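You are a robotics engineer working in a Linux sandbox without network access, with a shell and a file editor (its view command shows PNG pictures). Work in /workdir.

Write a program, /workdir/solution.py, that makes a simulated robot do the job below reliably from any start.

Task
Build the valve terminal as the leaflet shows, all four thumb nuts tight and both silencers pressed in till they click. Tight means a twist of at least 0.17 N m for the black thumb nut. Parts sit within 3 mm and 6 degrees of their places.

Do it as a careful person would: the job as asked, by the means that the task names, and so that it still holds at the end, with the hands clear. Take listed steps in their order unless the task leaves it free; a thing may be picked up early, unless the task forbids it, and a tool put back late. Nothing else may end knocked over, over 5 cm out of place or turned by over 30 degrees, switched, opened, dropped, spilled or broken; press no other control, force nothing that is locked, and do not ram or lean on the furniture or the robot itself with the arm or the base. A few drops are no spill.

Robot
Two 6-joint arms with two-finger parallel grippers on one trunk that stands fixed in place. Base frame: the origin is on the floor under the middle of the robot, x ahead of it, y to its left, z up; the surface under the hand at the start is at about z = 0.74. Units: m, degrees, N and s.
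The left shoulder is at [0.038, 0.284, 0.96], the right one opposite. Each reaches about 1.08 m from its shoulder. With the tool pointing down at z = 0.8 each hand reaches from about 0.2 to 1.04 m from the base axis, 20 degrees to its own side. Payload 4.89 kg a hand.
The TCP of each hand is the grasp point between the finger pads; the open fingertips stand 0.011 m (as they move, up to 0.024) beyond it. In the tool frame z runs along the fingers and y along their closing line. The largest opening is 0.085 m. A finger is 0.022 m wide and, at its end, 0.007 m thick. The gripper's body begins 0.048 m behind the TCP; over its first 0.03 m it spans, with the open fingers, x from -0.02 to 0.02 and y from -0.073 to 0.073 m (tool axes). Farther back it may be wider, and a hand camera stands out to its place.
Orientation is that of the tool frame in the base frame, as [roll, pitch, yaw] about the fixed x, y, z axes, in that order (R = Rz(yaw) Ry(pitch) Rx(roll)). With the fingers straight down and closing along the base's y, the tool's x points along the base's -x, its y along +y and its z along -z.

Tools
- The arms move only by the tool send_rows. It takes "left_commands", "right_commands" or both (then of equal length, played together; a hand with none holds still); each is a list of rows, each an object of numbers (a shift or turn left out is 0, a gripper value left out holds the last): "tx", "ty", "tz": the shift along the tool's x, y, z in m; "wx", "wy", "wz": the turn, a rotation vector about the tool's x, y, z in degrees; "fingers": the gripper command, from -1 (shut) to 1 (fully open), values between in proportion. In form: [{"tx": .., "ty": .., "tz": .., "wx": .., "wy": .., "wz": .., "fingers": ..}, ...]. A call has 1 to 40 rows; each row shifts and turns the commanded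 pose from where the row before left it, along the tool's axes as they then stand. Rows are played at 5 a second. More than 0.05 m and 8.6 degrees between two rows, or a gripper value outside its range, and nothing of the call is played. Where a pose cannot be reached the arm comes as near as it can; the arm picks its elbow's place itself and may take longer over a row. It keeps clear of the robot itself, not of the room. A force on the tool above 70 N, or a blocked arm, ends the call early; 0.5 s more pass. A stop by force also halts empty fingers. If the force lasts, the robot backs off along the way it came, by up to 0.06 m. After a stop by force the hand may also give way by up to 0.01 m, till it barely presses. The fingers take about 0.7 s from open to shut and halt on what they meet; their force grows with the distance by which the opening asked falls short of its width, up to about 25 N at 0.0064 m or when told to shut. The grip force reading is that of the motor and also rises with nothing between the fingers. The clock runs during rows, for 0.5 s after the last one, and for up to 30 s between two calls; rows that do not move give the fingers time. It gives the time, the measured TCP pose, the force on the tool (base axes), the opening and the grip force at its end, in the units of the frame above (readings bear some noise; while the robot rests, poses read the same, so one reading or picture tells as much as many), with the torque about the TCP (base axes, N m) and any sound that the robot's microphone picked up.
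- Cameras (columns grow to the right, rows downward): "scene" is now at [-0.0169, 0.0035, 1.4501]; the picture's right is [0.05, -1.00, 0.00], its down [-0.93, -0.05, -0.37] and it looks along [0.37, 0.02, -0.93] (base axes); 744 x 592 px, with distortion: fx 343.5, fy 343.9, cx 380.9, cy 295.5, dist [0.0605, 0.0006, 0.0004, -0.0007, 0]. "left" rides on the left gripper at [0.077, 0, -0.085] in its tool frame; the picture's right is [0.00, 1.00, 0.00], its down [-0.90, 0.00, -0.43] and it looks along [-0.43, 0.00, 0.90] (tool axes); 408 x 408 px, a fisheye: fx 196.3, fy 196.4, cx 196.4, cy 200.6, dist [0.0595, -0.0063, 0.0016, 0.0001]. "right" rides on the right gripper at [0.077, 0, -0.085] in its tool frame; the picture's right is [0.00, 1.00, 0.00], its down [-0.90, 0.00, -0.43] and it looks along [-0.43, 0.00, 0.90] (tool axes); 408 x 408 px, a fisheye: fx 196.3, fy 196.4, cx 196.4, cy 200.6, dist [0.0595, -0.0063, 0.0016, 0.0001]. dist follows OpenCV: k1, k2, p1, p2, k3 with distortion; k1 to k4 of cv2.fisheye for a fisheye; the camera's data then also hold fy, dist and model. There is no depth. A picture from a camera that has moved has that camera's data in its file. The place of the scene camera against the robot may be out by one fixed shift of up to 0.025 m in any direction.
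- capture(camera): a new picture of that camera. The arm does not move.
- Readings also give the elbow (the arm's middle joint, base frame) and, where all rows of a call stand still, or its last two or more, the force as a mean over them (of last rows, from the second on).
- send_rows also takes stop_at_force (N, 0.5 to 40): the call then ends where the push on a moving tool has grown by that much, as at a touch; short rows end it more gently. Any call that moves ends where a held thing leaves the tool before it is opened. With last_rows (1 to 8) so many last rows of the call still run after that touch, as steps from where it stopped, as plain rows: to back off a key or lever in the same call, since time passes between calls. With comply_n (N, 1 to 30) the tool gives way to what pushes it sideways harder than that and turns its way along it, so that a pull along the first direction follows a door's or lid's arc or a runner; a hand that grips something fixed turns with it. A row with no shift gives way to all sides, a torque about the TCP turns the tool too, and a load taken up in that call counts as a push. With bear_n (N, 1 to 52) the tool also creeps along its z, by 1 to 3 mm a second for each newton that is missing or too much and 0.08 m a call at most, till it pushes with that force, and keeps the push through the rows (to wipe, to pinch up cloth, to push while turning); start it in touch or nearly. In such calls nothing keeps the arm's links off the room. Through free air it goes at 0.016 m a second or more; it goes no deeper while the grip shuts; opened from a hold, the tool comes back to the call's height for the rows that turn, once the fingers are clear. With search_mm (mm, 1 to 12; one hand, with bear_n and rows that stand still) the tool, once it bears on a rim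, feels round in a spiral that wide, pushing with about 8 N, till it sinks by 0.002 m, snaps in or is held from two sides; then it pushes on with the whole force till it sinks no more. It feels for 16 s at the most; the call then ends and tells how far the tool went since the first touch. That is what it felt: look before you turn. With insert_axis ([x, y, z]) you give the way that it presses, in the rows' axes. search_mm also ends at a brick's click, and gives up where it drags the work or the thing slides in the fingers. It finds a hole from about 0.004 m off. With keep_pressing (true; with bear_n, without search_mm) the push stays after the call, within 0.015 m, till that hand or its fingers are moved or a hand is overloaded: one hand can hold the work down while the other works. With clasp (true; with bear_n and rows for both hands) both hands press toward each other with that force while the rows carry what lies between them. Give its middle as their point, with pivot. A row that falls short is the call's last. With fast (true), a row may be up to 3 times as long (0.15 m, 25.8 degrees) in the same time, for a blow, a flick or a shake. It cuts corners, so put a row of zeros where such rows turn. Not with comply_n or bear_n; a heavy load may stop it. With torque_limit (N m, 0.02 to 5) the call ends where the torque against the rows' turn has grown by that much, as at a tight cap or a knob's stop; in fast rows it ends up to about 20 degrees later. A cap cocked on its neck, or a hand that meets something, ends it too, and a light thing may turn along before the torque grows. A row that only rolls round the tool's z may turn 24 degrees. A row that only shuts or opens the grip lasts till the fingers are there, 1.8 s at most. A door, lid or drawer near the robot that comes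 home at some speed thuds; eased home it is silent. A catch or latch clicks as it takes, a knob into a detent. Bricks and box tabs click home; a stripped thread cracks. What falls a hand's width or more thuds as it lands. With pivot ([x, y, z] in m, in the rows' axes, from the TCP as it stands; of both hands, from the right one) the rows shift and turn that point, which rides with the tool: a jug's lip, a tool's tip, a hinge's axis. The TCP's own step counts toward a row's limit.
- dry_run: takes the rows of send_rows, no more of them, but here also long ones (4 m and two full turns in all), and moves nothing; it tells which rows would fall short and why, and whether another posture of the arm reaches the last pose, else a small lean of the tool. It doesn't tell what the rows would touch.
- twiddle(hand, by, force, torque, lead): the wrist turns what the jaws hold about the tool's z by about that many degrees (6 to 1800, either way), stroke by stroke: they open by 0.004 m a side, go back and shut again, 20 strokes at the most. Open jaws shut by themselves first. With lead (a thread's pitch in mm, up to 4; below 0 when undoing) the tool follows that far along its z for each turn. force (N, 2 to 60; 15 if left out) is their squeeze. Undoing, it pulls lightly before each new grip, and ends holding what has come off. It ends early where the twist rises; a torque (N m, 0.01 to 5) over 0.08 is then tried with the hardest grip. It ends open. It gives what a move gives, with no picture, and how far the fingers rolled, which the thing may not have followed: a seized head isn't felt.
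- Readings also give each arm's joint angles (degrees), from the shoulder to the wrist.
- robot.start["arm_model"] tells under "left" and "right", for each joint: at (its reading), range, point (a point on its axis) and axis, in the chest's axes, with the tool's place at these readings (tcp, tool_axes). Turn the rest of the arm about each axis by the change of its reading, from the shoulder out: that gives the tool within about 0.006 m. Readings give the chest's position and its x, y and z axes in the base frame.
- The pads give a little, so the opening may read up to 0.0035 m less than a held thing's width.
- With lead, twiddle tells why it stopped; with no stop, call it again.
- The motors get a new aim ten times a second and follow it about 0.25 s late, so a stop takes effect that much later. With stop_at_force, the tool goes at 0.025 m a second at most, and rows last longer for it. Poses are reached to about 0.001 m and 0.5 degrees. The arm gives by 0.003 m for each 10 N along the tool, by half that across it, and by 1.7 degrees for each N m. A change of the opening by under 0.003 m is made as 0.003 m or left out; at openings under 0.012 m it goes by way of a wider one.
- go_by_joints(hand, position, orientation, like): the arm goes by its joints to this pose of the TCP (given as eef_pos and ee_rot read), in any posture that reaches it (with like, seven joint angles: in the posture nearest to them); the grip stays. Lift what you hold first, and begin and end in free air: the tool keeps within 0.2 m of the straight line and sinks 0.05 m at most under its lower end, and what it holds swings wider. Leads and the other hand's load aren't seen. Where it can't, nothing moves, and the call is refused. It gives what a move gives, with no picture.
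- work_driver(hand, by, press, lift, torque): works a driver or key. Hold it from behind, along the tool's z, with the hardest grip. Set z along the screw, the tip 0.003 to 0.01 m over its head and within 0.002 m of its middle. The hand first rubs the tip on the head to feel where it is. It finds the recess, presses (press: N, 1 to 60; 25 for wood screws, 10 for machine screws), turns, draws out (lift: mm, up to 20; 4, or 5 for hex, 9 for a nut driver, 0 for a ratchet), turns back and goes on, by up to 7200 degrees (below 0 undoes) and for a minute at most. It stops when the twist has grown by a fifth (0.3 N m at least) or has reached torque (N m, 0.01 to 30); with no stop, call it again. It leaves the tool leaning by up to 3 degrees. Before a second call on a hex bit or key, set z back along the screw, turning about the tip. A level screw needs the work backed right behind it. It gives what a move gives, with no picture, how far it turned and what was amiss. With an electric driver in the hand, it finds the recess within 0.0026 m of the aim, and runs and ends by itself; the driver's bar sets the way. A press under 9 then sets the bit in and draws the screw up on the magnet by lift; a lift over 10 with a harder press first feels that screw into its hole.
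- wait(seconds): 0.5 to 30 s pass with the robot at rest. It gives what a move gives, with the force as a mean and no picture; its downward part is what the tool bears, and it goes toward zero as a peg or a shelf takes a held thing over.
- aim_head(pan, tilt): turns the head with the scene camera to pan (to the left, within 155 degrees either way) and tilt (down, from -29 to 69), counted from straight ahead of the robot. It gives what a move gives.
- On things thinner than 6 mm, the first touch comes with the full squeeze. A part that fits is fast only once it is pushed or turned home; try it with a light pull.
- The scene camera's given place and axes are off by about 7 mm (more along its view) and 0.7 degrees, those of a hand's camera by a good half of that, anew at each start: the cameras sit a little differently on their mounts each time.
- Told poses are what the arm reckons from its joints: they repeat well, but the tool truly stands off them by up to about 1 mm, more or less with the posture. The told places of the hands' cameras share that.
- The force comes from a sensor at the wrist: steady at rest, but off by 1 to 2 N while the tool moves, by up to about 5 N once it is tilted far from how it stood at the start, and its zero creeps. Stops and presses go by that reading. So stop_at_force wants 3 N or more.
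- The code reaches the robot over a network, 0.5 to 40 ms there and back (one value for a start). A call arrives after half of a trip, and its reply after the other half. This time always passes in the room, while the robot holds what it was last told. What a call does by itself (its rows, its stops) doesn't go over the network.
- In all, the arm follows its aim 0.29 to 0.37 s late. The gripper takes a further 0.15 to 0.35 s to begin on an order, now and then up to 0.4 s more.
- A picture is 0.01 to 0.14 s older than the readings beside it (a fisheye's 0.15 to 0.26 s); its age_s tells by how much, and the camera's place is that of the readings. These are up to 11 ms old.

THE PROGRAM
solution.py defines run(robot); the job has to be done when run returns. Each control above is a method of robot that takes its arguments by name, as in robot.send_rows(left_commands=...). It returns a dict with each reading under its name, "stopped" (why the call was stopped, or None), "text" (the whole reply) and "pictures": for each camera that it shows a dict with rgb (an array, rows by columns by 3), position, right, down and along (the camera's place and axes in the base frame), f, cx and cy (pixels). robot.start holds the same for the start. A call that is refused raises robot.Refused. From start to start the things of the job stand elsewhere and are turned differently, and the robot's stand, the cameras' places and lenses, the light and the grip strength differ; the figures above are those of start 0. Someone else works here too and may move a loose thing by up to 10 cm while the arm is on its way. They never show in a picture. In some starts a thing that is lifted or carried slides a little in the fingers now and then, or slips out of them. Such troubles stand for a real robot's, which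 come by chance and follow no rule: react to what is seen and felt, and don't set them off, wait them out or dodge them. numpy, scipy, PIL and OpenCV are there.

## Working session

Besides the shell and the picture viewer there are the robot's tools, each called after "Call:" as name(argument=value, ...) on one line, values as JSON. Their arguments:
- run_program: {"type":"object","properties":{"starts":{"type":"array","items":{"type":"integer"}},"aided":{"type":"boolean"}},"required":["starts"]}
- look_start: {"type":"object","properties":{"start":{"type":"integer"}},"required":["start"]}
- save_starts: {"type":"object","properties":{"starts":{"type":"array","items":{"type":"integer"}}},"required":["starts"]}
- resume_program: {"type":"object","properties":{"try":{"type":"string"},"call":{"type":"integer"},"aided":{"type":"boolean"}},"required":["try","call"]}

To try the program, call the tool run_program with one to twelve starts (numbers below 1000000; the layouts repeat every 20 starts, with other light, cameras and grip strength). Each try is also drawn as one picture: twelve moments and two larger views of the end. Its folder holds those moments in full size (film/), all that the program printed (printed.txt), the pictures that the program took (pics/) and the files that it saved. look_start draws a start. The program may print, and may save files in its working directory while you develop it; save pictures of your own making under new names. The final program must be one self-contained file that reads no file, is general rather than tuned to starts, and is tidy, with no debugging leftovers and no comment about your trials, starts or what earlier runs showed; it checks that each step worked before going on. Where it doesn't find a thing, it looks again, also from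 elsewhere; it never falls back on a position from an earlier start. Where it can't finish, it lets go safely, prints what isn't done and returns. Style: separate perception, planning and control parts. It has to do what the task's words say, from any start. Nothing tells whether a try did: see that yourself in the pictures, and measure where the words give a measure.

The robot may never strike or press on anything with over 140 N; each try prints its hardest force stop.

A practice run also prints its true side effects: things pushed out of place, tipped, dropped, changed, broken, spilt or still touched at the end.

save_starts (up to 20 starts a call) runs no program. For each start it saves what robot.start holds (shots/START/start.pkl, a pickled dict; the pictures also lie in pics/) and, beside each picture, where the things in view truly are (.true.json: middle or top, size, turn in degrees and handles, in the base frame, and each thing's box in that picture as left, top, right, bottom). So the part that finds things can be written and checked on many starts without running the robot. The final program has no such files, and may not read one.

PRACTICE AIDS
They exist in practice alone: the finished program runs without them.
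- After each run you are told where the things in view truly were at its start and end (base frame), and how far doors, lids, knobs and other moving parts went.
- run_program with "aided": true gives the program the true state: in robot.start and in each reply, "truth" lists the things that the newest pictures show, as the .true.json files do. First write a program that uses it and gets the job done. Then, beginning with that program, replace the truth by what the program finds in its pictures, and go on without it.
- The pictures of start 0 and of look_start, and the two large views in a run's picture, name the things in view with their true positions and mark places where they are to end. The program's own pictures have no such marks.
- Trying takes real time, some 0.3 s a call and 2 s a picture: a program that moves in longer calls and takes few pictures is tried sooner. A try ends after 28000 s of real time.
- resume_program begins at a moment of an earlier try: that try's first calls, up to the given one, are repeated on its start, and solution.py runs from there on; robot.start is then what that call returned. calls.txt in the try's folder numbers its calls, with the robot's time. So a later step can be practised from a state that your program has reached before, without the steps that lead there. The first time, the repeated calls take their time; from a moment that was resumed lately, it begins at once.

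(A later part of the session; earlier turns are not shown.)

```bash
cd /workdir/dev; cat src/a_geom.py src/b_shapes.py src/c_things.py
```

```text
import contextlib
import copy
import functools
import itertools
from dataclasses import dataclass, replace

import cv2
import numpy as np
from scipy import ndimage
from scipy.optimize import least_squares
from scipy.spatial.transform import Rotation

# =====================================================================================
# Geometry.  Lengths are in metres, angles in degrees, poses are 4 x 4 matrices.
# =====================================================================================

MM = 0.001
X, Y, Z = np.eye(3)
HANDS = ("left", "right")


def unit(v):
    return v / (np.linalg.norm(v, axis=-1, keepdims=True) + 1e-12)


def pose(position=(0, 0, 0), rotation=np.eye(3)):
    result = np.eye(4)
    result[:3, :3], result[:3, 3] = rotation, position
    return result


def spin(vector):
    """The rotation matrix of a rotation vector."""
    return cv2.Rodrigues(np.radians(np.asarray(vector, float)))[0]


def spin_of(rotation):
    return Rotation.from_matrix(rotation).as_rotvec(degrees=True)


def turned(vector):
    return pose(rotation=spin(vector))


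def shifted(frame, by):
    return pose(frame[:3, 3] + by, frame[:3, :3])


def raised(frame, height):
    """The pose moved up to that height, if it is lower."""
    return shifted(frame, Z * max(0, height - frame[2, 3]))


def inverse(frame):
    return pose(-frame[:3, :3].T @ frame[:3, 3], frame[:3, :3].T)


def carry(frame, points):
    return np.asarray(points, float) @ frame[:3, :3].T + frame[:3, 3]


def angle_between(a, b):
    return np.degrees(np.arccos(np.clip(unit(a) @ unit(b), -1, 1)))


def swing(a, b):
    """The rotation vector of the shortest turn from direction a to direction b."""
    axis = np.cross(a, b)
    return unit(axis if np.linalg.norm(axis) > 1e-9 else np.cross(a, (0, 1, 0.01))) * angle_between(a, b)


def heading(vector):
    return np.degrees(np.arctan2(vector[1], vector[0]))


def wrap(angle):
    return (angle + 180) % 360 - 180


def gap(a, b):
    """Distance and angle between two poses."""
    return np.linalg.norm(a[:3, 3] - b[:3, 3]), np.linalg.norm(spin_of(a[:3, :3].T @ b[:3, :3]))


def alike(a, b, distance, angle):
    """Whether two poses differ by less than that distance and that angle."""
    return all(np.less(gap(a, b), (distance, angle)))


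FINGERS_DOWN = np.diag([-1.0, 1.0, -1.0])


def pointing_down(position, yaw=0.0, lean=0.0):
    """A tool pose. At yaw 0 the camera is on the robot's side; a positive lean raises it."""
    return pose(position, spin(Z * yaw) @ spin(Y * lean) @ FINGERS_DOWN)


def backed(tool, distance):
    """A tool pose drawn back along its fingers."""
    return shifted(tool, -tool[:3, 2] * distance)


def lean_of(tool):
    return angle_between(tool[:3, 2], -Z)

class Solid:
    """A convex prism between two outlines (in mm), and points along its edges.

    A smooth solid is round: its side edges show only as its outline.  A mark is a patch of
    paint on the solid listed before it.  Only the edges of sharp solids are looked for."""

    def __init__(self, low, high, paint=None, smooth=False, mark=False, sharp=True):
        low, high = np.array(low, float) * MM, np.array(high, float) * MM
        self.paint, self.mark, self.sharp, self.corners = paint, mark, sharp, np.vstack([low, high])
        self.middle = self.corners.mean(axis=0)
        low_next, high_next = np.roll(low, -1, axis=0), np.roll(high, -1, axis=0)
        sides = unit(np.cross(low_next - low, high - low))
        sides *= np.sign(np.sum(sides * (low - self.middle), axis=1))[:, None]
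        lid = unit(np.cross(high[1] - high[0], high[2] - high[0]))
        lid *= np.sign(lid @ (high[0] - self.middle))
        self.lid, self.normals = lid, np.vstack([sides, lid, -lid])
        self.offsets = (self.corners @ self.normals.T).max(axis=0)
        edges = [(a, b, lid if mark else side, lid, False) for a, b, side in zip(high, high_next, sides)]
        if not mark:
            edges += [(a, b, side, -lid, False) for a, b, side in zip(low, low_next, sides)]
            edges += [(*edge, smooth) for edge in zip(low, high, np.roll(sides, 1, axis=0), sides)]
        counts = [int(np.clip(np.linalg.norm(b - a) / (1.5 * MM), 1, 60)) for a, b, *_ in edges]
        start, end, one, other, self.smooth = (np.repeat(column, counts, axis=0) for column in zip(*edges))
        along = np.concatenate([(np.arange(count) + 0.5) / count for count in counts])
        self.points, self.tangents = start + along[:, None] * (end - start), unit(end - start)
        self.faces = np.stack([one, other])

    def moved(self, shift):
        other = copy.copy(self)
        other.corners, other.middle, other.points = self.corners + shift, self.middle + shift, self.points + shift
        other.offsets = self.offsets + self.normals @ shift
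        return other

    def blocks(self, eye, points):
        """Which of the points this solid hides from the eye."""
        closing = (points - eye) @ self.normals.T
        cuts = (self.offsets - self.normals @ eye) / np.where(closing == 0, 1e-12, closing)
        enter = np.where(closing < 0, cuts, -np.inf).max(axis=1)
        return (enter < np.where(closing >= 0, cuts, np.inf).min(axis=1)) & (enter > 0) & (enter < 0.995)


def box(x, y, z, paint=None, **options):
    outline = [(x[0], y[0]), (x[1], y[0]), (x[1], y[1]), (x[0], y[1])]
    return Solid([(*p, z[0]) for p in outline], [(*p, z[1]) for p in outline], paint, **options)


def cylinder(x, y, radius, z, paint=None, top_radius=None, **options):
    angles = np.linspace(0, 2 * np.pi, 24 if radius > 5 else 16, endpoint=False)
    ring = lambda r, height: [(x + r * np.cos(a), y + r * np.sin(a), height) for a in angles]
    return Solid(ring(radius, z[0]), ring(top_radius or radius, z[1]), paint, smooth=True, **options)


def slab(x, outline, paint=None):
    """A prism along x with an outline in y and z."""
    return Solid([(x[0], *p) for p in outline], [(x[1], *p) for p in outline], paint)


def spot(x, y, z, radius, paint, facing=1):
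    return cylinder(x, y, radius, (z, z + 0.02 * facing), paint, mark=True)


def patch(x, y, z, paint):
    return box(x, y, (z, z + 0.02), paint, mark=True)


class Shape:
    """A rigid thing made of solids."""

    def __init__(self, *solids):
        self.solids = solids
        self.hull = [solid for solid in solids if not solid.mark]
        self.corners = np.vstack([solid.corners for solid in self.hull])
        self.low, self.high = self.corners.min(axis=0), self.corners.max(axis=0)
        self.middle = (self.low + self.high) / 2
        self.normals = np.vstack([solid.normals for solid in self.hull])
        self.offsets = np.concatenate([solid.offsets for solid in self.hull])
        self.firsts = np.cumsum([0] + [len(solid.offsets) for solid in self.hull[:-1]])
        self.skin = np.vstack([self.corners] + [s.points[::max(2, len(s.points) // 150)] for s in self.hull])

    def distance(self, points, limit):
        """How near the nearest of the points comes (negative inside), at most limit."""
        points = points[np.all((points > self.low - limit) & (points < self.high + limit), axis=1)]
        if not len(points):
            return limit
        heights = self.normals @ points.T - self.offsets[:, None]
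        return min(limit, np.maximum.reduceat(heights, self.firsts, axis=0).min())


@dataclass(eq=False)
class Body:
    """A shape at a pose."""
    shape: Shape
    pose: np.ndarray

    @property
    def middle(self):
        return carry(self.pose, self.shape.middle)

    def moved(self, shift, turn=(0, 0, 0)):
        """The body shifted, and turned about its middle."""
        middle = self.middle
        return replace(self, pose=pose(middle + shift, spin(turn)) @ shifted(self.pose, -middle))

    def hides(self, eye, points):
        """Which of the points this body hides from the eye."""
        into = inverse(self.pose)
        eye, points = carry(into, eye), carry(into, np.atleast_2d(points))
        return np.any([solid.blocks(eye, points) for solid in self.shape.hull], axis=0)

    def distance(self, other, limit):
        """The gap to another body (negative where they overlap), at most limit."""
        into = inverse(self.pose) @ other.pose
        corners = carry(into, other.shape.corners)
        if np.any(corners.min(axis=0) > self.shape.high + limit) or np.any(corners.max(axis=0) < self.shape.low - limit):
            return limit
        return min(self.shape.distance(carry(into, other.shape.skin), limit),
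                   other.shape.distance(carry(inverse(into), self.shape.skin), limit))


# =====================================================================================
# The things of the job, and the hand.  Shapes are given in mm.
# =====================================================================================

TABLE_HEIGHT = 0.74
MAT_TOP = TABLE_HEIGHT + 0.012
MANIFOLD_TOP = MAT_TOP + 0.0374
STATIONS = (-104, -52, 0, 52)
STUD_Y = 24
PORTS = ((109.7, 25), (109.7, -25))


def fingertip(width):
    """How far the fingertips stand beyond the TCP at an opening; they move on an arc."""
    return np.sqrt(0.0572 ** 2 - (width / 2 - 0.0052) ** 2) - 0.0325


@functools.lru_cache(maxsize=None)
def hand_shape(width_mm):
    """The gripper, its camera and the wrist in the tool frame."""
    tip, pad = fingertip(width_mm * MM) / MM, width_mm / 2
    links = (((-11, 11), [(pad, tip), (pad + 7.5, tip), (pad + 13, tip - 16), (pad + 13, tip - 38), (pad, tip - 38)]),
             ((-14, 14), [(pad + 3, tip - 39), (pad + 14, tip - 38), (pad + 31, tip - 45), (pad + 3, tip - 53)]),
             ((-20, 20), [(pad + 2, tip - 42), (pad + 13, tip - 45), (19, -84), (7, -84)]),
             ((-14, 14), [(pad + 15, tip - 48), (pad + 31, tip - 45), (69, -68), (66, -90), (20, -90)]))
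    fingers = [slab(x, [(side * y, z) for y, z in outline]) for x, outline in links for side in (1, -1)]
    return Shape(*fingers, box((-20, 20), (-42, 42), (-97, -52)), box((-57, 38), (-38, 38), (-115, -76)),
                 cylinder(0, 0, 44, (-200, -97)), box((38, 100), (-17, 17), (-116, -78)))


CAMERA_MOUNT = pose((0.077, 0, -0.0843), spin(Y * -25.5) @ spin(Z * 90))
ARM_COLUMN = Shape(cylinder(0, 0, 85, (-260, 140)))
UPPER_ARM = Shape(cylinder(0, 0, 60, (-70, 480)))
PARKED_ARM = Shape(box((-450, 100), (-130, 130), (-60, 300)))

TABLE = Shape(box((-800, 800), (-190, 700), (-70, -12)))
WORK_AREA = box((-570, 570), (-180, 480), (-13, -12))
MAT = Shape(box((-400, 400), (-160, 160), (-12, 0), "teal"),
            box((-106, 66), (-155, -137), (0, 0.02), "grey", mark=True, sharp=False),
            *(cylinder(310, y, 10.5, (0, 18), "print", sharp=False) for y in (40, 100)))
LEAFLET = Shape(slab((-210, 210), [(-96, 0), (96, 0), (39, 265)], "print"))
MANIFOLD = Shape(
    box((-145, 145), (-66, 66), (-38, -30), "grey"),
    box((-130, 130), (-46, 46), (-30, 0), "grey"),
    *(spot(x, y, 0, 3.8, "black") for x in STATIONS for y in (-16, -4, 8)),
    box((-122, 70), (-64, -46), (-30, -9), "print", sharp=False),
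    *(cylinder(x, STUD_Y, 2.8, (0, 27 if x > 0 else 71), "grey") for x in STATIONS),
    *(cylinder(x, -30, 2.5, (0, 10), "grey") for x in STATIONS),
    *(solid for x, y in PORTS for solid in (cylinder(x, y, 7.5, (0, 18), "grey"), spot(x, y, 18, 4.2, "black"))))


def valve_shape(paint):
    return Shape(box((-13, 13), (-45, 45), (0, 30), paint), spot(0, STUD_Y, 30, 3.2, "black"),
                 box((-12, 12), (-44, 8), (30, 44), paint), patch((-11, 11), (-21.5, -5.5), 44, "grey"),
                 spot(0, -34.4, 44.5, 3.5, "yellow"))


PLATE = Shape(box((-13, 13), (-45, 45), (0, 16), "red"),
              *(spot(0, y, z, 3.2, "black", facing) for y in (STUD_Y, -30) for z, facing in ((16, 1), (0, -1))),
              patch((-9.5, 9.5), (-10, -6), 16, "lettering"))
COIL = Shape(box((-14, 14), (-16, 16), (0, 30), "black"),
             spot(0, 0, 30, 3.2, "black"), spot(0, 0, 0, 3.2, "black", facing=-1),
             box((-11, 11), (16, 30), (5, 25), "grey"), spot(0, 23.5, 25.5, 2.2, "yellow"))
NUT = Shape(cylinder(0, 0, 7, (0, 5), "black"), spot(0, 0, 0, 3.2, "black", facing=-1),
            cylinder(0, 0, 12.5, (5, 15), "black"), spot(0, 0, 15, 3.2, "black"))
SILENCER = Shape(cylinder(0, 0, 4, (0, 16), "grey"), cylinder(0, 0, 9, (16, 52), "grey"),
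                 cylinder(0, 0, 9, (52, 55), "grey", top_radius=7))


@dataclass(eq=False)
class Kind:
    """A kind of part. In its own frame z is up when it is mounted."""
    name: str
    shape: Shape
    pinches: tuple  # closing axis, width, spot between the pads, and how far past it the fingertips may go
    stands: tuple  # the directions that may point up when it is set down on the mat
    round: bool = False
    twins: tuple = ()  # axes of half turns that leave its outline the same
    slants: tuple = ()  # tilts at which it may lean on an edge while its outline hardly shows it
    slot_lean: float = 1  # how far the hand may lean while mounting it

    @property
    def paint(self):
        return self.shape.solids[0].paint

    @property
    def rests(self):
        """The directions that may point up when it is found on a flat surface."""
        return (Z, X, -Z) if self.round else (Z, X, -X, Y, -Y, -Z)


UPRIGHT, ON_END, ON_SIDE = ((0, 0, 1),), ((0, 1, 0), (0, -1, 0)), ((1, 0, 0), (-1, 0, 0))
VALVES = [Kind(f"{paint} valve", valve_shape(paint), stands=UPRIGHT + ON_END + ON_SIDE,
               pinches=((X, 26, (0, 0, 20), (10, 5, 0)), (X, 26, (0, -16, 22), (10, 5)), (X, 26, (0, 16, 16), (8, 4)),
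                        (Z, 44, (0, -10, 22), (9, 4, 1, -2, -5, -8))))
          for paint in ("blue", "green", "orange")]
RED_PLATE = Kind("red plate", PLATE, stands=UPRIGHT + ON_END + ON_SIDE, twins=(X, Y, Z),
                 pinches=(*((X, 26, (0, y, 9), (5, 3, 1, -1.5, -5)) for y in (0, -16, 16)),
                          (Z, 16, (0, 0, 8), (9, 4, 1, -2, -5))))
SOLENOID = Kind("coil", COIL, stands=UPRIGHT + ON_END[:1] + ON_SIDE, twins=(Y,),
                pinches=((X, 28, (0, 0, 18), (8, 4, 0)), (Y, 46, (0, 7, 15), (8, 4, 0, -3, -6)),
                         (Z, 30, (0, 0, 15), (8, 4, 0, -3, -6))))
THUMB_NUT = Kind("thumb nut", NUT, stands=UPRIGHT + ON_END, round=True, slants=(28, 55, 125),
                 pinches=((X, 25, (0, 0, 10), (6, 3, 0.5, -1.5)), (X, 25, (0, 0, 15), (9, 6, 4)),
                          (Z, 15, (0, 0, 7.5), (6, 3, -1)), (X, 25, (0, 0, 0), (9, 7.5, 6))))
MUFFLER = Kind("silencer", SILENCER, stands=ON_END, round=True, slot_lean=62,
               pinches=((X, 18, (0, 0, 38), (6, 3, 1, -1)), (Z, 55, (0, 0, 27.5), (6, 3))))
KINDS = (*VALVES, RED_PLATE, SOLENOID, THUMB_NUT, MUFFLER)


@dataclass(eq=False)
class Part(Body):
    kind: Kind = None
    quality: float = 0.0


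@dataclass(eq=False)
class Slot:
    """A part's place on the manifold, in mm.

    The part meets its stud or port at the height entry above that place, and stays at the
    height rest until it is screwed or pressed home."""
    name: str
    kind: Kind
    place: tuple
    entry: float
    rest: float = 0.0

    @property
    def foot(self):
        """Where the axis of the stud or port meets the part's underside, in m."""
        x, y, z = self.place
        return np.array([x, y or STUD_Y, z]) * MM


LEAFLET_STEPS = (
    *(Slot(valve.name, valve, (x, 0, 0), 71 * MM) for valve, x in zip(VALVES, STATIONS)),
    Slot("red plate", RED_PLATE, (STATIONS[3], 0, 0), 27 * MM),
    *(Slot(f"coil on the {valve.name}", SOLENOID, (x, STUD_Y, 30), 41 * MM) for valve, x in zip(VALVES, STATIONS)),
    Slot("thumb nut on the red plate", THUMB_NUT, (STATIONS[3], STUD_Y, 16), 11 * MM, 5.7 * MM),
    *(Slot(f"thumb nut on the {valve.name}", THUMB_NUT, (x, STUD_Y, 60), 11 * MM, 5.7 * MM)
      for valve, x in zip(VALVES, STATIONS)),
    *(Slot(f"silencer {number}", MUFFLER, (*port, 2), 16 * MM, 2.7 * MM) for number, port in enumerate(PORTS, 1)))
```

```bash
cd /workdir/dev; cat src/d_picture.py src/e_survey.py
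```

```text
# =====================================================================================
# Perception
# =====================================================================================

class Camera:
    """A lens, its place on its carrier, and the colour that the mat has in its pictures."""

    FISHEYE_FIELD = 231

    def __init__(self, data, mount):
        self.mount, self.teal = mount, self.mat_colour(data["rgb"])
        height, width = data["rgb"].shape[:2]
        lens = np.array([[data["f"], 0, data["cx"]], [0, data["fy"], data["cy"]], [0, 0, 1]])
        fisheye = data["model"] == "fisheye"
        self.size = (640, 640) if fisheye else (width, height)
        self.focal = data["f"] * (1.1 if fisheye else 1)
        self.centre = np.array(self.size) / 2
        straight = np.array([[self.focal, 0, self.centre[0]], [0, self.focal, self.centre[1]], [0, 0, 1]])
        self.maps = (cv2.fisheye if fisheye else cv2).initUndistortRectifyMap(
            lens, np.array(data["dist"], float), np.eye(3), straight, self.size, cv2.CV_32FC1)
        u, v = self.maps
        self.field = (u > 2) & (u < width - 3) & (v > 2) & (v < height - 3)
        if fisheye:
            self.field &= np.hypot(u - data["cx"], v - data["cy"]) < self.FISHEYE_FIELD

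    @staticmethod
    def mat_colour(rgb):
        colours = cv2.blur(rgb, (5, 5)).reshape(-1, 3).astype(np.float32)
        red, green, blue = colours.T
        teal = (green > 35) & (red < 0.8 * green) & (red > 0.5 * green) & (abs(blue - 0.96 * green) < 0.16 * green)
        return np.median(colours[teal], axis=0) if teal.sum() > 300 else np.float32((64, 94, 90))


class Picture:
    """An undistorted picture. The carrier is the pose of what the camera rides on."""

    def __init__(self, rgb, camera, carrier, hand=None):
        self.camera, self.carrier = camera, carrier
        self.rgb = cv2.remap(rgb.astype(np.float32), *camera.maps, cv2.INTER_CUBIC)
        self.clear = camera.field.copy()
        if hand:
            self.clear &= ~self.mask(carrier, hand.hull[:-1], grow=3)

    @property
    def pose(self):
        return self.carrier @ self.camera.mount

    @property
    def eye(self):
        return self.pose[:3, 3]

    def pixels(self, local):
        return local[..., :2] / np.maximum(local[..., 2:], 0.002) * self.camera.focal + self.camera.centre

    def project(self, points):
        return self.pixels(carry(inverse(self.pose), points))

    @staticmethod
    def read(image, pixels):
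        """The values of an image at a list of pixels; zero outside."""
        column, row = np.round(pixels).astype(int).T
        inside = (column >= 0) & (column < image.shape[1]) & (row >= 0) & (row < image.shape[0])
        values = np.zeros((len(pixels),) + image.shape[2:], image.dtype)
        values[inside] = image[row[inside], column[inside]]
        return values

    def outlines(self, frame, solids):
        """For each solid the pixels whose convex hull it covers."""
        into = inverse(self.pose) @ frame
        for solid in solids:
            corners = carry(into, solid.corners)
            depth = corners[:, 2:] - 0.01
            if depth.min() < 0:
                ahead = depth[:, 0] > 0
                share = depth[ahead, None] / (depth[ahead, None] - depth[~ahead])
                cuts = corners[ahead, None] * (1 - share) + corners[~ahead] * share
                corners = np.vstack([corners[ahead], *cuts])
            yield self.pixels(corners)

    def mask(self, frame, solids, grow=0):
        """The pixels that these solids cover, grown by so many pixels."""
        canvas = np.zeros(self.clear.shape, np.uint8)
        for outline in self.outlines(frame, solids):
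            fill(canvas, outline, 1)
        spread = cv2.dilate if grow > 0 else cv2.erode
        return spread(canvas, np.ones((3, 3), np.uint8), iterations=abs(grow)) > 0

    def paints(self):
        """For each paint, how much each pixel looks like it, from -100 to 100.

        Bare mat and wood speak fully against a paint; other things less, as they may stand in front."""
        colour = cv2.GaussianBlur(self.rgb, (0, 0), 0.8).clip(0) / self.camera.teal * np.float32((0.63, 0.9, 0.9))
        red, green, blue = cv2.split(np.log(colour + 0.05))
        warm, cold, light = red - green, blue - green, np.log(colour.mean(axis=2) + 0.05)
        tint, hue = np.hypot(warm, cold), 0.55 * warm + cold
        margins = {
            "teal": [(0.17 - np.hypot(warm + 0.35, cold)) / 0.07, (light + 1) / 0.2],
            "wood": [(0.14 - np.hypot(warm - 0.15, cold + 0.3)) / 0.06, (light + 0.8) / 0.2],
            "blue": [(cold - 0.26) / 0.12],
            "green": [(-cold - 0.21) / 0.09, (-warm - 0.18) / 0.1],
            "orange": [(warm - 0.36) / 0.1, -hue / 0.08],
            "red": [(warm - 0.3) / 0.12, hue / 0.08],
            "yellow": [(-cold - 0.15) / 0.1, (warm + 0.15) / 0.1, (0.4 - warm) / 0.1],
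            "black": [np.maximum((0.19 - tint) / 0.07, (-light - 1.1 - np.maximum(tint, 2.5 * tint - 0.6)) / 0.2),
                      (0.1 - light) / 0.5],
            "grey": [(0.21 - tint) / 0.07, (light + 0.62) / 0.2]}
        paints = {paint: np.min(rules, axis=0).clip(-1, 1) for paint, rules in margins.items()}
        paints["black"] = cv2.dilate(paints["black"], np.ones((3, 3), np.uint8))
        floor = -0.3 - 0.7 * np.maximum(paints["teal"], paints.pop("wood")).clip(0)
        paints = {paint: (100 * np.maximum(likeness, floor) * self.clear).astype(np.int8)
                  for paint, likeness in paints.items()}
        return {**paints, "print": paints["grey"], "lettering": paints["red"]}


def fill(canvas, pixels, value):
    if len(pixels):
        cv2.fillConvexPoly(canvas, cv2.convexHull((pixels * 4 + 0.5).astype(np.int32)), value, shift=2)


def visible_edges(body, picture, others):
    """Points on the edges of a body that the picture shows, and the edges' directions."""
    eye = carry(inverse(body.pose), picture.eye)
    points, tangents = [], []
    for solid in body.shape.solids:
        one, other = np.sum(solid.faces * (solid.points - eye), axis=2) < 0
        seen = np.where(solid.smooth, one ^ other, one | other) & solid.sharp
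        points.append(carry(body.pose, solid.points[seen]))
        tangents.append(solid.tangents[seen] @ body.pose[:3, :3].T)
    points, tangents = np.vstack(points), np.vstack(tangents)
    seen = picture.read(picture.clear, picture.project(points))
    for blocker in [body, *others]:
        seen &= ~blocker.hides(picture.eye, points)
    return points[seen], tangents[seen]


def find_edges(picture, pixels, normals, reach):
    """How far along each normal the nearest strong step in colour lies, and a weight for it."""
    steps = np.arange(-reach - 1.5, reach + 1.51, 0.5)
    line = pixels[:, None] + steps[None, :, None] * normals[:, None]
    beside = (normals[:, None, ::-1] * (1, -1))
    profile = sum(cv2.remap(picture.rgb, (line + k * beside).astype(np.float32), None, cv2.INTER_CUBIC)
                  for k in (-1, 0, 1)) / 3
    rise, steps = np.linalg.norm(profile[:, 4:] - profile[:, :-4], axis=2), steps[2:-2]
    peak = (rise * np.exp(-0.5 * (steps / reach) ** 2))[:, 1:-1].argmax(axis=1) + 1
    before, top, after = (rise[np.arange(len(peak)), peak + k] for k in (-1, 0, 1))
    nudge = 0.5 * (before - after) / np.minimum(before - 2 * top + after, -1e-6)
    return steps[peak] + 0.5 * nudge.clip(-1, 1), np.clip((top - 7) / 22, 0, 1) * (abs(nudge) < 1)


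def fit_edges(body, pictures, others, slack, axes=np.eye(3), reach=4, calibrate=False):
    """Move a body till its edges lie on those in the pictures.

    slack tells how far it may be expected to shift along and turn about the axes.  With calibrate,
    the mount of the pictures' camera is corrected too.  Gives the share of the edges that agree."""
    stiffness = 1 / np.r_[slack, [0.003] * 3, [0.4] * 3] ** 2
    total, share = np.zeros(12), 0.0
    for reach in [reach] * 3 + [max(2, reach / 2)] * 2 + [1.5] * 2:
        rows, middle = [], body.middle
        for picture in pictures:
            points, tangents = visible_edges(body, picture, others)
            if not len(points):
                continue
            pixels = picture.project(points)
            normals = unit(picture.project(points + tangents * 1e-4) - pixels)[:, ::-1] * (1, -1)
            pull = np.stack([np.sum((picture.project(points + axis * 1e-5) - pixels) * normals, axis=1) / 1e-5
                             for axis in np.eye(3)], axis=1)
            lens = -picture.pose[:3, :3] * calibrate
            rows.append(np.c_[pull @ axes, np.radians(np.cross(points - middle, pull)) @ axes,
                              pull @ lens, np.radians(np.cross(points - picture.eye, pull)) @ lens,
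                              np.transpose(find_edges(picture, pixels, normals, reach))])
        if not rows:
            return 0.0
        slopes, misses, strengths = np.split(np.vstack(rows), [12, 13], axis=1)
        step = np.zeros((12, 1))
        for _ in range(5):
            weighted = slopes * strengths / (1 + ((misses - slopes @ step) / (0.25 * reach)) ** 2)
            step = np.linalg.solve(weighted.T @ slopes + np.diag(stiffness),
                                   weighted.T @ misses - (stiffness * total)[:, None])
        shift, turn, mount_shift, mount_turn = step.reshape(4, 3)
        body.pose = body.moved(axes @ shift, axes @ turn).pose
        if calibrate:
            pictures[0].camera.mount = pictures[0].camera.mount @ pose(mount_shift, spin(mount_turn))
        total += step.ravel()
        share = np.mean((strengths > 0.1) & (abs(misses) < 0.8))
    return share


def climb(rate, steps, halvings):
    """The change, in multiples of the steps and of their halves, that a rating likes best."""
    change = np.zeros(len(steps))
    best = rate(change)
    for level in range(halvings + 1):
        for _ in range(12):
            before = best
            for step in np.diag(steps)[np.nonzero(steps)] / 2 ** level:
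                for trial in (change + step, change - step):
                    value = rate(trial)
                    if value > best:
                        best, change = value, trial
                        break
            if best == before:
                break
    return change


class Survey:
    """The paint in some pictures that no known thing accounts for."""

    def __init__(self, pictures):
        self.paints = {picture: dict(picture.paints) for picture in pictures}

    def cancel(self, picture, mask, paints):
        maps = self.paints[picture]
        for paint in paints:
            maps[paint] = np.where(mask & (maps[paint] > 0), 0, maps[paint])

    def confine(self, mat):
        """Disregard the floor, the wall and the neighbours' benches."""
        for picture in self.paints:
            self.cancel(picture, ~picture.mask(mat.pose, [WORK_AREA]), ("black", "grey", "print"))

    def explain(self, body, grow=2):
        for picture, maps in self.paints.items():
            for paint in {solid.paint for solid in body.shape.solids}:
                mask = picture.mask(body.pose, [s for s in body.shape.solids if s.paint == paint], grow)
                self.cancel(picture, mask & ((picture.paints[paint] > 0) | (paint == "print")), list(maps))

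    def views(self, point, count):
        """The nearest pictures that have the point in view."""
        seeing = [picture for picture in self.paints if picture.read(picture.clear, picture.project([point]))[0]]
        return sorted(seeing, key=lambda picture: np.linalg.norm(picture.eye - point))[:count]

    def match(self, body, picture):
        """How many pixels speak for the body standing there, less those that speak against it."""
        eye = carry(inverse(body.pose), picture.eye)
        solids = sorted(body.shape.hull, key=lambda solid: -np.sum((solid.middle - eye) ** 2))
        solids += [solid for solid in body.shape.solids if solid.mark and solid.lid @ (eye - solid.middle) > 0]
        outlines = list(picture.outlines(body.pose, solids))
        pixels = np.vstack(outlines)
        if not len(pixels):
            return 0.0
        low, high = (np.clip(corner, 0, picture.camera.size).astype(int)
                     for corner in (pixels.min(axis=0), pixels.max(axis=0) + 2))
        if np.any(high <= low):
            return 0.0
        canvas = np.zeros((high - low)[::-1], np.uint8)
        numbers = {solid.paint: number for number, solid in enumerate(solids, 1)}
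        for solid, outline in zip(solids, outlines):
            fill(canvas, outline - low, numbers[solid.paint])
        window = np.s_[low[1]:high[1], low[0]:high[0]]
        return sum(cv2.sumElems(self.paints[picture][paint][window] * (canvas == number))[0]
                   for paint, number in numbers.items()) / 100

    def rate(self, body, pictures=None):
        return sum(self.match(body, picture) for picture in pictures or self.paints)

    def adjust(self, body, steps, halvings, pictures=None, axes=np.eye(3)):
        """The body moved, in steps along and about the axes, to where it matches best."""
        moved = lambda change: body.moved(axes @ change[:3], axes @ change[3:])
        return moved(climb(lambda change: self.rate(moved(change), pictures), steps, halvings))

    def place(self, guesses, steps, halvings=3, tries=3):
        """The best match near one of the guesses."""
        guesses = sorted(guesses, key=self.rate, reverse=True)[:tries]
        return max((self.adjust(guess, steps, halvings) for guess in guesses), key=self.rate)

    def quality(self, body, pictures):
        """From 1 for a clean match down to 0, also where the same paint goes on all round."""
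        area, around = 1, []
        for picture in pictures:
            inner, near, far = (picture.mask(body.pose, body.shape.hull, grow) & picture.clear for grow in (0, 3, 7))
            area += inner.sum()
            around += list(self.paints[picture][body.shape.solids[0].paint][far & ~near] > 0)
        return self.rate(body, pictures) / area - np.mean(around or [0])


def lying(kind, up, yaw, point, ground):
    """A part lying at that point with its direction up pointing upward."""
    rotation = spin(Z * yaw) @ spin(swing(up, Z))
    frame = pose(point - rotation @ kind.shape.middle, rotation)
    return Part(kind.shape, shifted(frame, Z * (ground - carry(frame, kind.shape.corners)[:, 2].min())), kind)


class Terrain:
    """The height of what a loose part may rest on, in cells over the work area."""

    CELL = 0.004

    def __init__(self, mat, bodies):
        self.frame, self.low = mat.pose, WORK_AREA.corners.min(axis=0)[:2]
        self.supports = [Body(TABLE, mat.pose), mat, *bodies]
        u, v = np.meshgrid(*(np.arange(a, b, self.CELL) for a, b in zip(self.low, WORK_AREA.corners.max(axis=0))))
        self.heights = np.full(u.shape, TABLE_HEIGHT, np.float32)
        broad = [carry(body.pose, solid.corners) for body in self.supports for solid in body.shape.hull
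                 if np.ptp(solid.corners, axis=0)[:2].min() > 0.022]
        for corners in sorted(broad, key=lambda corners: corners[:, 2].max()):
            fill(self.heights, self.cells(corners), corners[:, 2].max())
        self.points = carry(mat.pose, np.stack([u, v, 0 * u], axis=-1))
        self.points[..., 2] = self.heights

    def cells(self, points):
        return (carry(inverse(self.frame), points)[..., :2] - self.low) / self.CELL

    def height(self, point):
        return Picture.read(self.heights, self.cells([point]))[0]

    def rest(self, kind, up, yaw, point):
        return lying(kind, up, yaw, point, self.height(point))

    def uneven(self, point):
        ring = point + 0.02 * np.array([X, Y, -X, -Y])
        return np.ptp(Picture.read(self.heights, self.cells(ring))) > 0.002

    def gap(self, body):
        """How far a body is from just touching its support."""
        return abs(min(body.distance(support, 0.02) for support in self.supports))


FLAT = np.array([0.006, 0.006, 0.004, 0, 0, 12])
FREE = np.array([0.003, 0.003, 0.003, 8, 8, 8])
SHIFT = np.array([0.003, 0.003, 0.004, 0, 0, 0])


def likely_poses(survey, terrain, kind, point, pictures):
    """Ways for a part of this kind to lie at about that point."""
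    rate = lambda part: survey.rate(part, pictures)
    for halvings in (0, 1):
        guesses = []
        for up in kind.rests:
            yaws = [0] if kind.round and up[2] else range(0, 360, 20)
            guesses += sorted((terrain.rest(kind, up, yaw, point) for yaw in yaws), key=rate)[-1 - halvings:]
        flat = sorted((survey.adjust(guess, FLAT, halvings, pictures) for guess in guesses), key=rate)
        point = flat[-1].middle
    flat = [survey.adjust(part, FLAT / 4, 1, pictures) for part in flat[-4:]]
    tilted = [survey.adjust(part, FREE, 2, pictures) for part in flat]
    if kind.slants and terrain.uneven(point):
        tilted += sorted((survey.adjust(terrain.rest(kind, spin(Y * slant) @ Z, yaw, point), SHIFT, 1, pictures)
                          for slant in (90, *kind.slants) for yaw in range(0, 360, 30)), key=rate)[-24:]
    return flat + tilted


MARK_COLOURS = {"black": (-0.5, -0.5, -0.5), "yellow": (1.5, 0, -1.5), "lettering": (-1, 1, 0)}


def mark_evidence(part, pictures):
    """Above zero where the holes, the lamp and the lettering show at their places; below where they fail to."""
    total = 0.0
    for picture, mark in itertools.product(pictures, part.shape.solids):
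        middle = carry(part.pose, mark.middle)
        sight = picture.eye - middle
        facing = part.pose[:3, :3] @ mark.lid @ unit(sight)
        if not mark.mark or mark.paint not in MARK_COLOURS or facing < 0.3 or part.hides(picture.eye, middle):
            continue
        radius = np.ptp(mark.corners, axis=0)[:2].min() / 2
        rim = mark.corners - mark.middle
        inner, outer = (picture.project(carry(part.pose, mark.middle + offsets))
                        for offsets in (rim / 3, rim + unit(rim) * radius * 0.8))
        if picture.read(picture.clear, outer).all():
            inside, outside = (np.log(np.median(picture.read(picture.rgb, p), axis=0).clip(0) + 6) for p in (inner, outer))
            total += np.clip((inside - outside) @ MARK_COLOURS[mark.paint] - 0.15, -0.15, 0.3) * facing / (sight @ sight)
    return total / sum(1 / np.sum((picture.eye - part.middle) ** 2) for picture in pictures)


def is_level(part, tolerance=0.8):
    """Whether a part lies as it would on a flat surface."""
    slopes = np.degrees(np.arcsin(abs(part.pose[2, :3]).clip(0, 1)))
    return slopes.max() > 90 - tolerance or (part.kind.round and slopes[2] < tolerance)


def best_pose(survey, terrain, candidates, pictures, others):
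    """The candidate, or its twin, that agrees best with the paint, the edges, the marks and the support."""
    candidates = sorted(candidates, key=lambda part: survey.rate(part, pictures), reverse=True)
    most, merits = max(1, survey.rate(candidates[0], pictures)), {}
    for part in candidates:
        if merits and survey.rate(part, pictures) < 0.7 * most:
            break
        level = is_level(part) and not (part.kind.slants and terrain.uneven(part.middle) and abs(part.pose[2, 2]) < 0.5)
        tilt = 0.05 if level else 10
        agreement = fit_edges(part, pictures, others, [0.003, 0.003, 0.003, tilt, tilt, 8], reach=3)
        merit = (survey.rate(part, pictures) / most + agreement - 0.08 * (not level)
                 - 0.04 * max(0, terrain.gap(part) / MM - 1.5))
        for twin in [part] + [part.moved(0, part.pose[:3, :3] @ axis * 180) for axis in part.kind.twins]:
            merits[twin] = merit + 0.6 * mark_evidence(twin, pictures) + 0.02 * twin.pose[2, 2]
    part = max(merits, key=merits.get)
    if part.kind.round:
        part.pose = part.pose @ turned(Z * (heading(part.pose[2, :3]) - 90))
    part.quality = survey.quality(part, pictures)
    return part


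def find_parts(survey, terrain, others, near=None, hints=()):
    """The loose parts that the survey's pictures show, if wished only those near a point. Hints are poses worth trying."""
    found = []
    probes = terrain.points[None] + np.array([0.009, 0.024])[:, None, None, None] * Z
    pixels = {picture: picture.project(probes.reshape(-1, 3)) for picture in survey.paints}
    seen = sum(picture.read(picture.clear, where).astype(int) for picture, where in pixels.items())
    for paints in (["blue"], ["green"], ["orange"], ["red"], ["black", "grey"]):
        untried = (seen >= min(2, len(pixels))).reshape(probes.shape[:3])
        if near is not None:
            untried &= np.linalg.norm((probes - near)[..., :2], axis=-1) < 0.16
        for _ in range(20):
            votes = sum(np.max([picture.read(survey.paints[picture][paint], where) for paint in paints], axis=0) / 100
                        for picture, where in pixels.items())
            votes = (votes / np.maximum(seen, 1)).reshape(untried.shape).clip(-0.2)
            peaks = sum(share * ndimage.gaussian_filter(votes, (0, blur, blur)) for share, blur in ((1, 1.2), (0.5, 4)))
            cell = np.unravel_index((peaks * untried).argmax(), peaks.shape)
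            if not untried[cell] or peaks[cell] < 0.25:
                break
            untried &= np.linalg.norm((probes - probes[cell])[..., :2], axis=-1) > 0.018
            pictures = survey.views(probes[cell], 4)
            candidates = [part for kind in KINDS if kind.paint in paints
                          for part in likely_poses(survey, terrain, kind, probes[cell], pictures)]
            candidates += [replace(hint) for hint in hints
                           if hint.kind.paint in paints and np.linalg.norm(hint.middle - probes[cell]) < 0.04]
            part = best_pose(survey, terrain, candidates, pictures, others + found)
            if part.quality > (0.3 if terrain.height(part.middle) < MANIFOLD_TOP - 0.005 else 0.22):
                found.append(part)
                survey.explain(part)
    return found
```

```bash
cd /workdir/dev; cat src/f_fixtures.py src/g_bench.py src/k_arm.py src/l_space.py
```

```text
def grid_of(shape, frame, xs, ys, yaws):
    return [Body(shape, frame @ pose((x, y, 0), spin(Z * yaw))) for x, y, yaw in itertools.product(xs, ys, yaws)]


SLIDE = np.array([0.02, 0.02, 0, 0, 0, 4])


def find_mat(picture):
    survey = Survey([picture])
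    guesses = grid_of(MAT, pose(Z * MAT_TOP), np.arange(0.3, 1, 0.05), np.arange(-0.3, 0.31, 0.1), (-105, -90, -75))
    mat = survey.place(guesses, SLIDE)
    return mat if survey.quality(mat, [picture]) > 0.2 else None


def find_leaflet(picture, mat):
    survey = Survey([picture])
    survey.confine(mat)
    behind = shifted(mat.pose, Z * (TABLE_HEIGHT - MAT_TOP))
    return survey.place(grid_of(LEAFLET, behind, np.arange(-0.3, 0.31, 0.05), np.arange(0.26, 0.48, 0.04), [0]), SLIDE)


def find_manifold(pictures, mat, leaflet):
    """Roughly where the manifold stands on the mat; it may be the other way round."""
    survey = Survey(pictures)
    survey.confine(mat)
    survey.explain(leaflet)
    guesses = grid_of(Shape(*MANIFOLD.hull[:2]), shifted(mat.pose, Z * (MANIFOLD_TOP - MAT_TOP)),
                      np.arange(-0.32, 0.33, 0.04), np.arange(-0.12, 0.13, 0.04), range(0, 180, 20))
    return Body(MANIFOLD, survey.place(guesses, SLIDE).pose)


def orient_manifold(manifold, pictures):
    """The manifold as close pictures show it, the right way round."""
    survey = Survey(pictures)
    guesses = [Body(MANIFOLD, manifold.pose @ turned(Z * yaw)) for yaw in (0, 180)]
    return survey.place(guesses, SLIDE, halvings=4)


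def calibrate(manifold, pictures, others):
    """Correct a hand camera's mount from views of the manifold. Gives the share of edges that agree."""
    camera, survey = pictures[0].camera, Survey(pictures)
    moved = lambda change, by: manifold.moved((*change[:2], 0) - by, Z * change[2])
    change = climb(lambda c: sum(survey.match(moved(c, p.pose[:3, :3] @ c[3:]), p) for p in pictures),
                   np.array([0.004, 0.004, 2, 0.004, 0.004, 0.004]), 2)
    manifold.pose, camera.mount = moved(change, 0 * Z).pose, camera.mount @ pose(change[3:])
    for reach in (6, 3):
        share = fit_edges(manifold, pictures, others, [0.01, 0.01, 2e-5, 1e-3, 1e-3, 3], reach=reach, calibrate=True)
    return share



class Bench:
    """What is known of the things on the table."""

    MANIFOLD_SLACK = np.array([0.002, 0.002, 1e-6, 1e-3, 1e-3, 0.7])

    def __init__(self, picture, mat):
        self.mat = mat
        self.leaflet = find_leaflet(picture, mat)
        self.manifold = find_manifold([picture], mat, self.leaflet)
        self.loose = []
        self.filled = {}  # for each slot with a part in it, how high that stands above its place

    def seat(self, slot, height=0.0):
        return self.manifold.pose @ pose(np.array(slot.place) * MM + Z * height)

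    @property
    def mounted(self):
        return [Body(slot.kind.shape, self.seat(slot, height)) for slot, height in self.filled.items()]

    @property
    def assembly(self):
        """The manifold and the parts on it as one body."""
        solids = [solid.moved(np.array(slot.place) * MM + Z * height)
                  for slot, height in self.filled.items() for solid in slot.kind.shape.solids]
        return Body(Shape(*MANIFOLD.solids, *solids), self.manifold.pose)

    @property
    def terrain(self):
        return Terrain(self.mat, [self.manifold, *self.mounted])

    def obstacles(self, without=None):
        return [Body(TABLE, self.mat.pose), self.mat, self.leaflet, self.manifold, *self.mounted,
                *(part for part in self.loose if part is not without)]

    def spares(self, kind):
        """The loose parts of a kind, and how many more there must be somewhere."""
        needed = sum(slot.kind is kind and slot not in self.filled for slot in LEAFLET_STEPS)
        parts = sorted((part for part in self.loose if part.kind is kind), key=lambda part: -part.quality)[:needed]
        return parts, needed - len(parts)

    def hindrance(self, part, slot):
        """The other loose part that comes nearest to this one or to its slot; None if all keep away."""
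        wanted = (part, Body(part.shape, self.seat(slot)))
        gaps = {other: min(other.distance(body, 0.06) for body in wanted) for other in self.loose
                if np.linalg.norm(other.middle - part.middle) > 0.012}
        return min((other for other in gaps if gaps[other] < 0.06), key=gaps.get, default=None)

    def survey(self, pictures):
        """A survey of the pictures in which all that is not loose is accounted for."""
        survey = Survey(pictures)
        survey.confine(self.mat)
        for body in (self.mat, self.leaflet, self.manifold, *self.mounted):
            survey.explain(body, grow=3)
        return survey

    def refine_furniture(self, pictures):
        survey = Survey(pictures)
        self.mat = survey.adjust(self.mat, SLIDE / 2, 4)
        survey.confine(self.mat)
        survey.explain(self.manifold)
        self.leaflet = survey.adjust(self.leaflet, SLIDE / 2, 3)

    def track_manifold(self, pictures, others=()):
        """Follow the manifold in close pictures, by its own edges if they show. Tells whether it is about where it was."""
        for trial, screens, share in ((replace(self.manifold), self.mounted, 0.37), (self.assembly, [], 0.28)):
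            if fit_edges(trial, pictures, [*screens, *others], self.MANIFOLD_SLACK, reach=3) > share:
                self.manifold.pose = trial.pose
                return True
        return False

    def regain_manifold(self, pictures):
        """Look for the manifold all round its place, as it may have been moved."""
        steps, known = np.arange(-0.12, 0.13, 0.03), self.assembly
        found = Survey(pictures).place(grid_of(known.shape, known.pose, steps, steps, (-25, 0, 25)), SLIDE)
        fit_edges(found, pictures, [], 3 * self.MANIFOLD_SLACK, reach=6)
        self.manifold.pose = best_by_edges([known, found], pictures, [], self.MANIFOLD_SLACK).pose

    def update_parts(self, pictures, near=None, hints=()):
        """Drop the parts that are gone, add new ones, and measure anew what lies at the point near."""
        survey = self.survey(pictures)

        def remains(part):
            if near is not None and np.linalg.norm(part.middle - near) < 0.02:
                return False
            views = [view for view in survey.views(part.middle, 4) if angle_between(view.eye - part.middle, Z) < 55
                     and not any(body.hides(view.eye, part.middle) for body in self.obstacles(without=part))]
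            return len(views) < 2 or survey.quality(part, views) > -0.4

        self.loose = [part for part in self.loose if remains(part)]
        for part in self.loose:
            survey.explain(part)
        for part in find_parts(survey, self.terrain, [self.manifold, *self.mounted, *self.loose], near, hints):
            if all(part.distance(other, MM) > -0.004 for other in self.mounted):
                self.loose = [other for other in self.loose if part.distance(other, MM) > -0.004] + [part]

    def confirm(self, part, pictures):
        """Whether the last of the pictures still shows the part at its place; if so, that is refined."""
        if self.survey(pictures[-1:]).quality(part, pictures[-1:]) < 0.15:
            return False
        tilt = 0.05 if is_level(part) else 2
        others = [self.manifold, *self.mounted, *(other for other in self.loose if other is not part)]
        fit_edges(part, pictures, others, [0.002, 0.002, 0.001, tilt, tilt, 2], reach=3)
        return True

    def misfit(self, slot, pictures):
        """By what distance and angle the pictures show a part off its place in a slot."""
        guesses = [Body(slot.kind.shape, self.seat(slot, height)) for height in np.arange(0, slot.entry, 0.003)]
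        part = best_by_edges(guesses, pictures, [self.manifold, *self.mounted], [0.001, 0.001, 0.001, 0.5, 0.5, 3])
        return gap(part.pose, self.seat(slot)) if Survey(pictures).quality(part, pictures) > 0.1 else (np.inf, 0)


def best_by_edges(guesses, pictures, others, slack, axes=np.eye(3)):
    """The guess that fits the edges best; a later one has to be clearly better than an earlier one."""
    best, most = None, -1
    for guess in guesses:
        share = fit_edges(guess, pictures, others, slack, axes, reach=2)
        if share > most + 0.06:
            best, most = guess, share
    return best


def measure_load(load, picture):
    """The pose of a held part in the tool frame. It may have slid down between the pads, and tipped a little."""
    tool = picture.carrier
    held, closing = Body(load.shape, tool @ load.pose), tool[:3, 1]
    across = unit(np.cross(closing, Z))
    up = np.cross(across, closing)
    guesses = [replace(held)] + [held.moved(-up * drop, closing * tip)
                                 for tip in (0, -2.5, 2.5) for drop in np.arange(0.002, 0.013, 0.002)]
    fit = best_by_edges(guesses, [picture], [], [2e-4, 5e-5, 0.002, 0.05, 1, 0.05], np.c_[across, closing, up])
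    return inverse(tool) @ fit.pose if np.linalg.norm(fit.middle - held.middle) > 0.0018 else load.pose

class Arm:
    """Kinematics of one arm in its elbow-up posture."""

    def __init__(self, model, chest):
        points, axes = np.array(model["point"]) + chest, np.array(model["axis"])
        self.side = -axes[0][2]
        self.base = points[0]
        self.range = np.delete(np.array(model["range"]), 2, axis=0)
        across = axes[1]
        in_plane = lambda v: np.linalg.norm(np.cross(v, across))
        self.upper = in_plane(points[3] - points[1])
        self.fore = in_plane(points[4] - points[3])
        tcp, along = np.array(model["tcp"]) + chest, np.array(model["tool_axes"])[2]
        self.tool = (tcp - points[5]) @ along
        wrist = tcp - self.tool * along
        self.link = (wrist - points[5]) @ axes[5] * self.side
        self.offset = (wrist - self.base) @ across
        self.park = pointing_down((0.38, 0.36 * self.side, 1.42))
        mirrored = lambda point: pose(point * (1, -1, 1))
        self.surroundings = [Body(ARM_COLUMN, pose(self.base)), Body(ARM_COLUMN, mirrored(self.base)),
                             Body(UPPER_ARM, mirrored(self.solve(self.park)[1][0])),
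                             Body(PARKED_ARM, mirrored(self.park[:3, 3]))]

    def allows(self, joints):
        """Whether the joints keep clear of their ends, and the elbow is neither straight nor folded."""
        return np.all((joints > self.range[:, 0] + 5) & (joints < self.range[:, 1] - 5)) and 14 < joints[2] < 149

    def strain(self, tool):
        """How awkward a tool pose is: about 0 for an easy one, infinite where it is out of reach."""
        solution = self.solve(tool)
        if not solution or not self.allows(solution[0]):
            return np.inf
        inward, _, elbow, _, _, roll = solution[0]
        return ((lean_of(tool) / 45) ** 3 + abs(roll) / 400 + max(0, inward - 35) / 50
                + max(0, elbow - 130, 45 - elbow) / 25)

    def solve(self, tool):
        """Joint angles and the chain of joint centres for a tool pose; None if out of reach."""
        along = tool[:3, 2]
        wrist = tool[:3, 3] - self.tool * along
        reach = wrist - self.base
        radius = np.hypot(*reach[:2])
        if radius < abs(self.offset) + 0.02:
            return None
        pan = np.arctan2(reach[1], reach[0]) - np.arcsin(self.offset / radius)
        out, across = np.array([np.cos(pan), np.sin(pan), 0]), np.array([-np.sin(pan), np.cos(pan), 0])
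        link = unit(np.cross(along, across))
        target = reach - self.link * link
        r, h = target @ out, target[2]
        bend = (r * r + h * h - self.upper ** 2 - self.fore ** 2) / (2 * self.upper * self.fore)
        if abs(bend) > 1:
            return None
        elbow = np.arccos(bend)
        lift = np.arctan2(r, h) - np.arctan2(self.fore * np.sin(elbow), self.upper + self.fore * bend)
        pitch = np.arctan2(-link[2], link @ out)
        roll = np.arctan2(tool[:3, 1] @ link, -tool[:3, 0] @ link)
        joints = np.degrees([-self.side * pan, lift, elbow, lift + elbow - pitch,
                             np.arccos(-self.side * (along @ across)), -self.side * roll])
        shoulder = self.base + self.offset * across
        knee = self.upper * (np.sin(lift) * out + np.cos(lift) * Z)
        chain = np.array([shoulder, shoulder + knee, self.base + knee,
                          self.base + r * out + h * Z, self.base + target, wrist])
        return joints, chain


def glide(arm, start, goal, step=0.04, turn=8.0):
    """Poses in small steps from start to goal, rolling the way that the last joint allows."""
    def coordinates(tool):
        lean = swing(-Z, tool[:3, 2])
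        yaw = heading((spin(-lean) @ tool[:3, :3] @ FINGERS_DOWN)[:, 0])
        solution = arm.solve(tool)
        if solution:
            rolled = arm.side * (solution[0][5] - solution[0][0])
            yaw = rolled + wrap(yaw - rolled)
        return np.r_[tool[:3, 3], lean, yaw]

    first = coordinates(start)
    change = coordinates(goal) - first
    angle = np.linalg.norm(change[3:6]) + abs(change[6])
    count = int(np.ceil(max(np.linalg.norm(change[:3]) / step, angle / turn, 0.5)))
    return [pose(c[:3], spin(c[3:6]) @ spin(Z * c[6]) @ FINGERS_DOWN)
            for c in first + change * np.arange(1, count + 1)[:, None] / count]


class Space:
    """Where a hand can go among the obstacles, with its opening and with its load (in the tool frame)."""

    ARM_RADIUS = 0.05
    TRAVEL_ROOM = 0.02

    def __init__(self, arm, obstacles, width, load=None):
        self.arm, self.obstacles, self.load = arm, obstacles + arm.surroundings, load
        self.hand = hand_shape(round(width / MM))

    def room(self, tool, limit=0.01):
        """The smallest gap to an obstacle, at most limit; negative also where the arm does not reach."""
        solution = self.arm.solve(tool)
        if not solution or not self.arm.allows(solution[0]):
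            return -1.0
        chain = solution[1][2:]
        links = np.vstack([np.linspace(a, b, 5) for a, b in zip(chain, chain[1:])])
        moving = [Body(self.hand, tool)] + ([Body(self.load.shape, tool @ self.load.pose)] if self.load else [])
        for obstacle in self.obstacles:
            near = obstacle.shape.distance(carry(inverse(obstacle.pose), links), limit + self.ARM_RADIUS)
            limit = min(limit, near - self.ARM_RADIUS, *(body.distance(obstacle, limit) for body in moving))
            if limit < -0.005:
                break
        return limit

    def passes(self, start, goal, room):
        """Whether the straight way keeps that much room, and the roll goes without a jump."""
        poses = [start] + glide(self.arm, start, goal, step=0.02)
        if any(self.room(tool, room + MM) < room for tool in poses[1:]):
            return False
        rolls = [solution[0][5] for solution in map(self.arm.solve, poses) if solution]
        return np.all(abs(np.diff(rolls)) < 90)

    def route(self, start, goal):
        """The corners of a way up, across and down from start to goal; None if there is none."""
        leaving, arriving = (np.clip(self.room(end), 0, 0.01) - 0.003 for end in (start, goal))
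        far = np.linalg.norm(goal[:2, 3] - start[:2, 3]) > 0.2
        lowest = max(min(start[2, 3], goal[2, 3]), TABLE_HEIGHT + 0.15 * far)
        for height in lowest + np.array([0, 0.02, 0.045, 0.08, 0.13, 0.2, 0.28]):
            up, over = raised(start, height), raised(goal, height)
            if not (self.passes(start, up, leaving) and self.passes(over, goal, arriving)):
                continue
            midway = glide(self.arm, up, over)
            midway = midway[len(midway) // 2]
            outward = unit((midway[:3, 3] - self.arm.base) * (1, 1, 0))
            for detour in (0, -0.08, 0.1, -0.16, 0.2):
                across = [up, shifted(midway, outward * detour), over] if detour else [up, over]
                if all(self.passes(a, b, self.TRAVEL_ROOM) for a, b in zip(across, across[1:])):
                    return across + [goal]
        return None

    def viewpoints(self, start, target, distance, merit):
        """Free tool poses whose camera has the target in clear view, the best first.

        merit rates a tool pose and the direction from the target to the camera."""
        screens = [body for body in self.obstacles if body.shape.distance(carry(inverse(body.pose), [target]), 1) > 0.004]
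        options = []
        for yaw, lean, aside, farther in itertools.product(
                range(0, 360, 30), (0, 14, -14, 28, -28, -42), (0, 0.5, -0.5), (1, 1.25, 1.6)):
            tool = pointing_down((0, 0, 0), yaw, lean)
            sight = (tool @ CAMERA_MOUNT)[:3, :3] @ unit(np.array([aside, -0.42, 1]))
            tool[:3, 3] = target - sight * distance * farther - carry(tool, CAMERA_MOUNT[:3, 3])
            effort = gap(start, tool)[1] / 600 + abs(lean) / 200 + (farther - 1)
            options.append((effort - merit(tool, -sight), tool))
        for _, tool in sorted(options, key=lambda option: option[0]):
            eye = carry(tool, CAMERA_MOUNT[:3, 3])
            if self.room(tool, 0.03) > self.TRAVEL_ROOM + 0.003 and not any(body.hides(eye, target) for body in screens):
                yield tool
```

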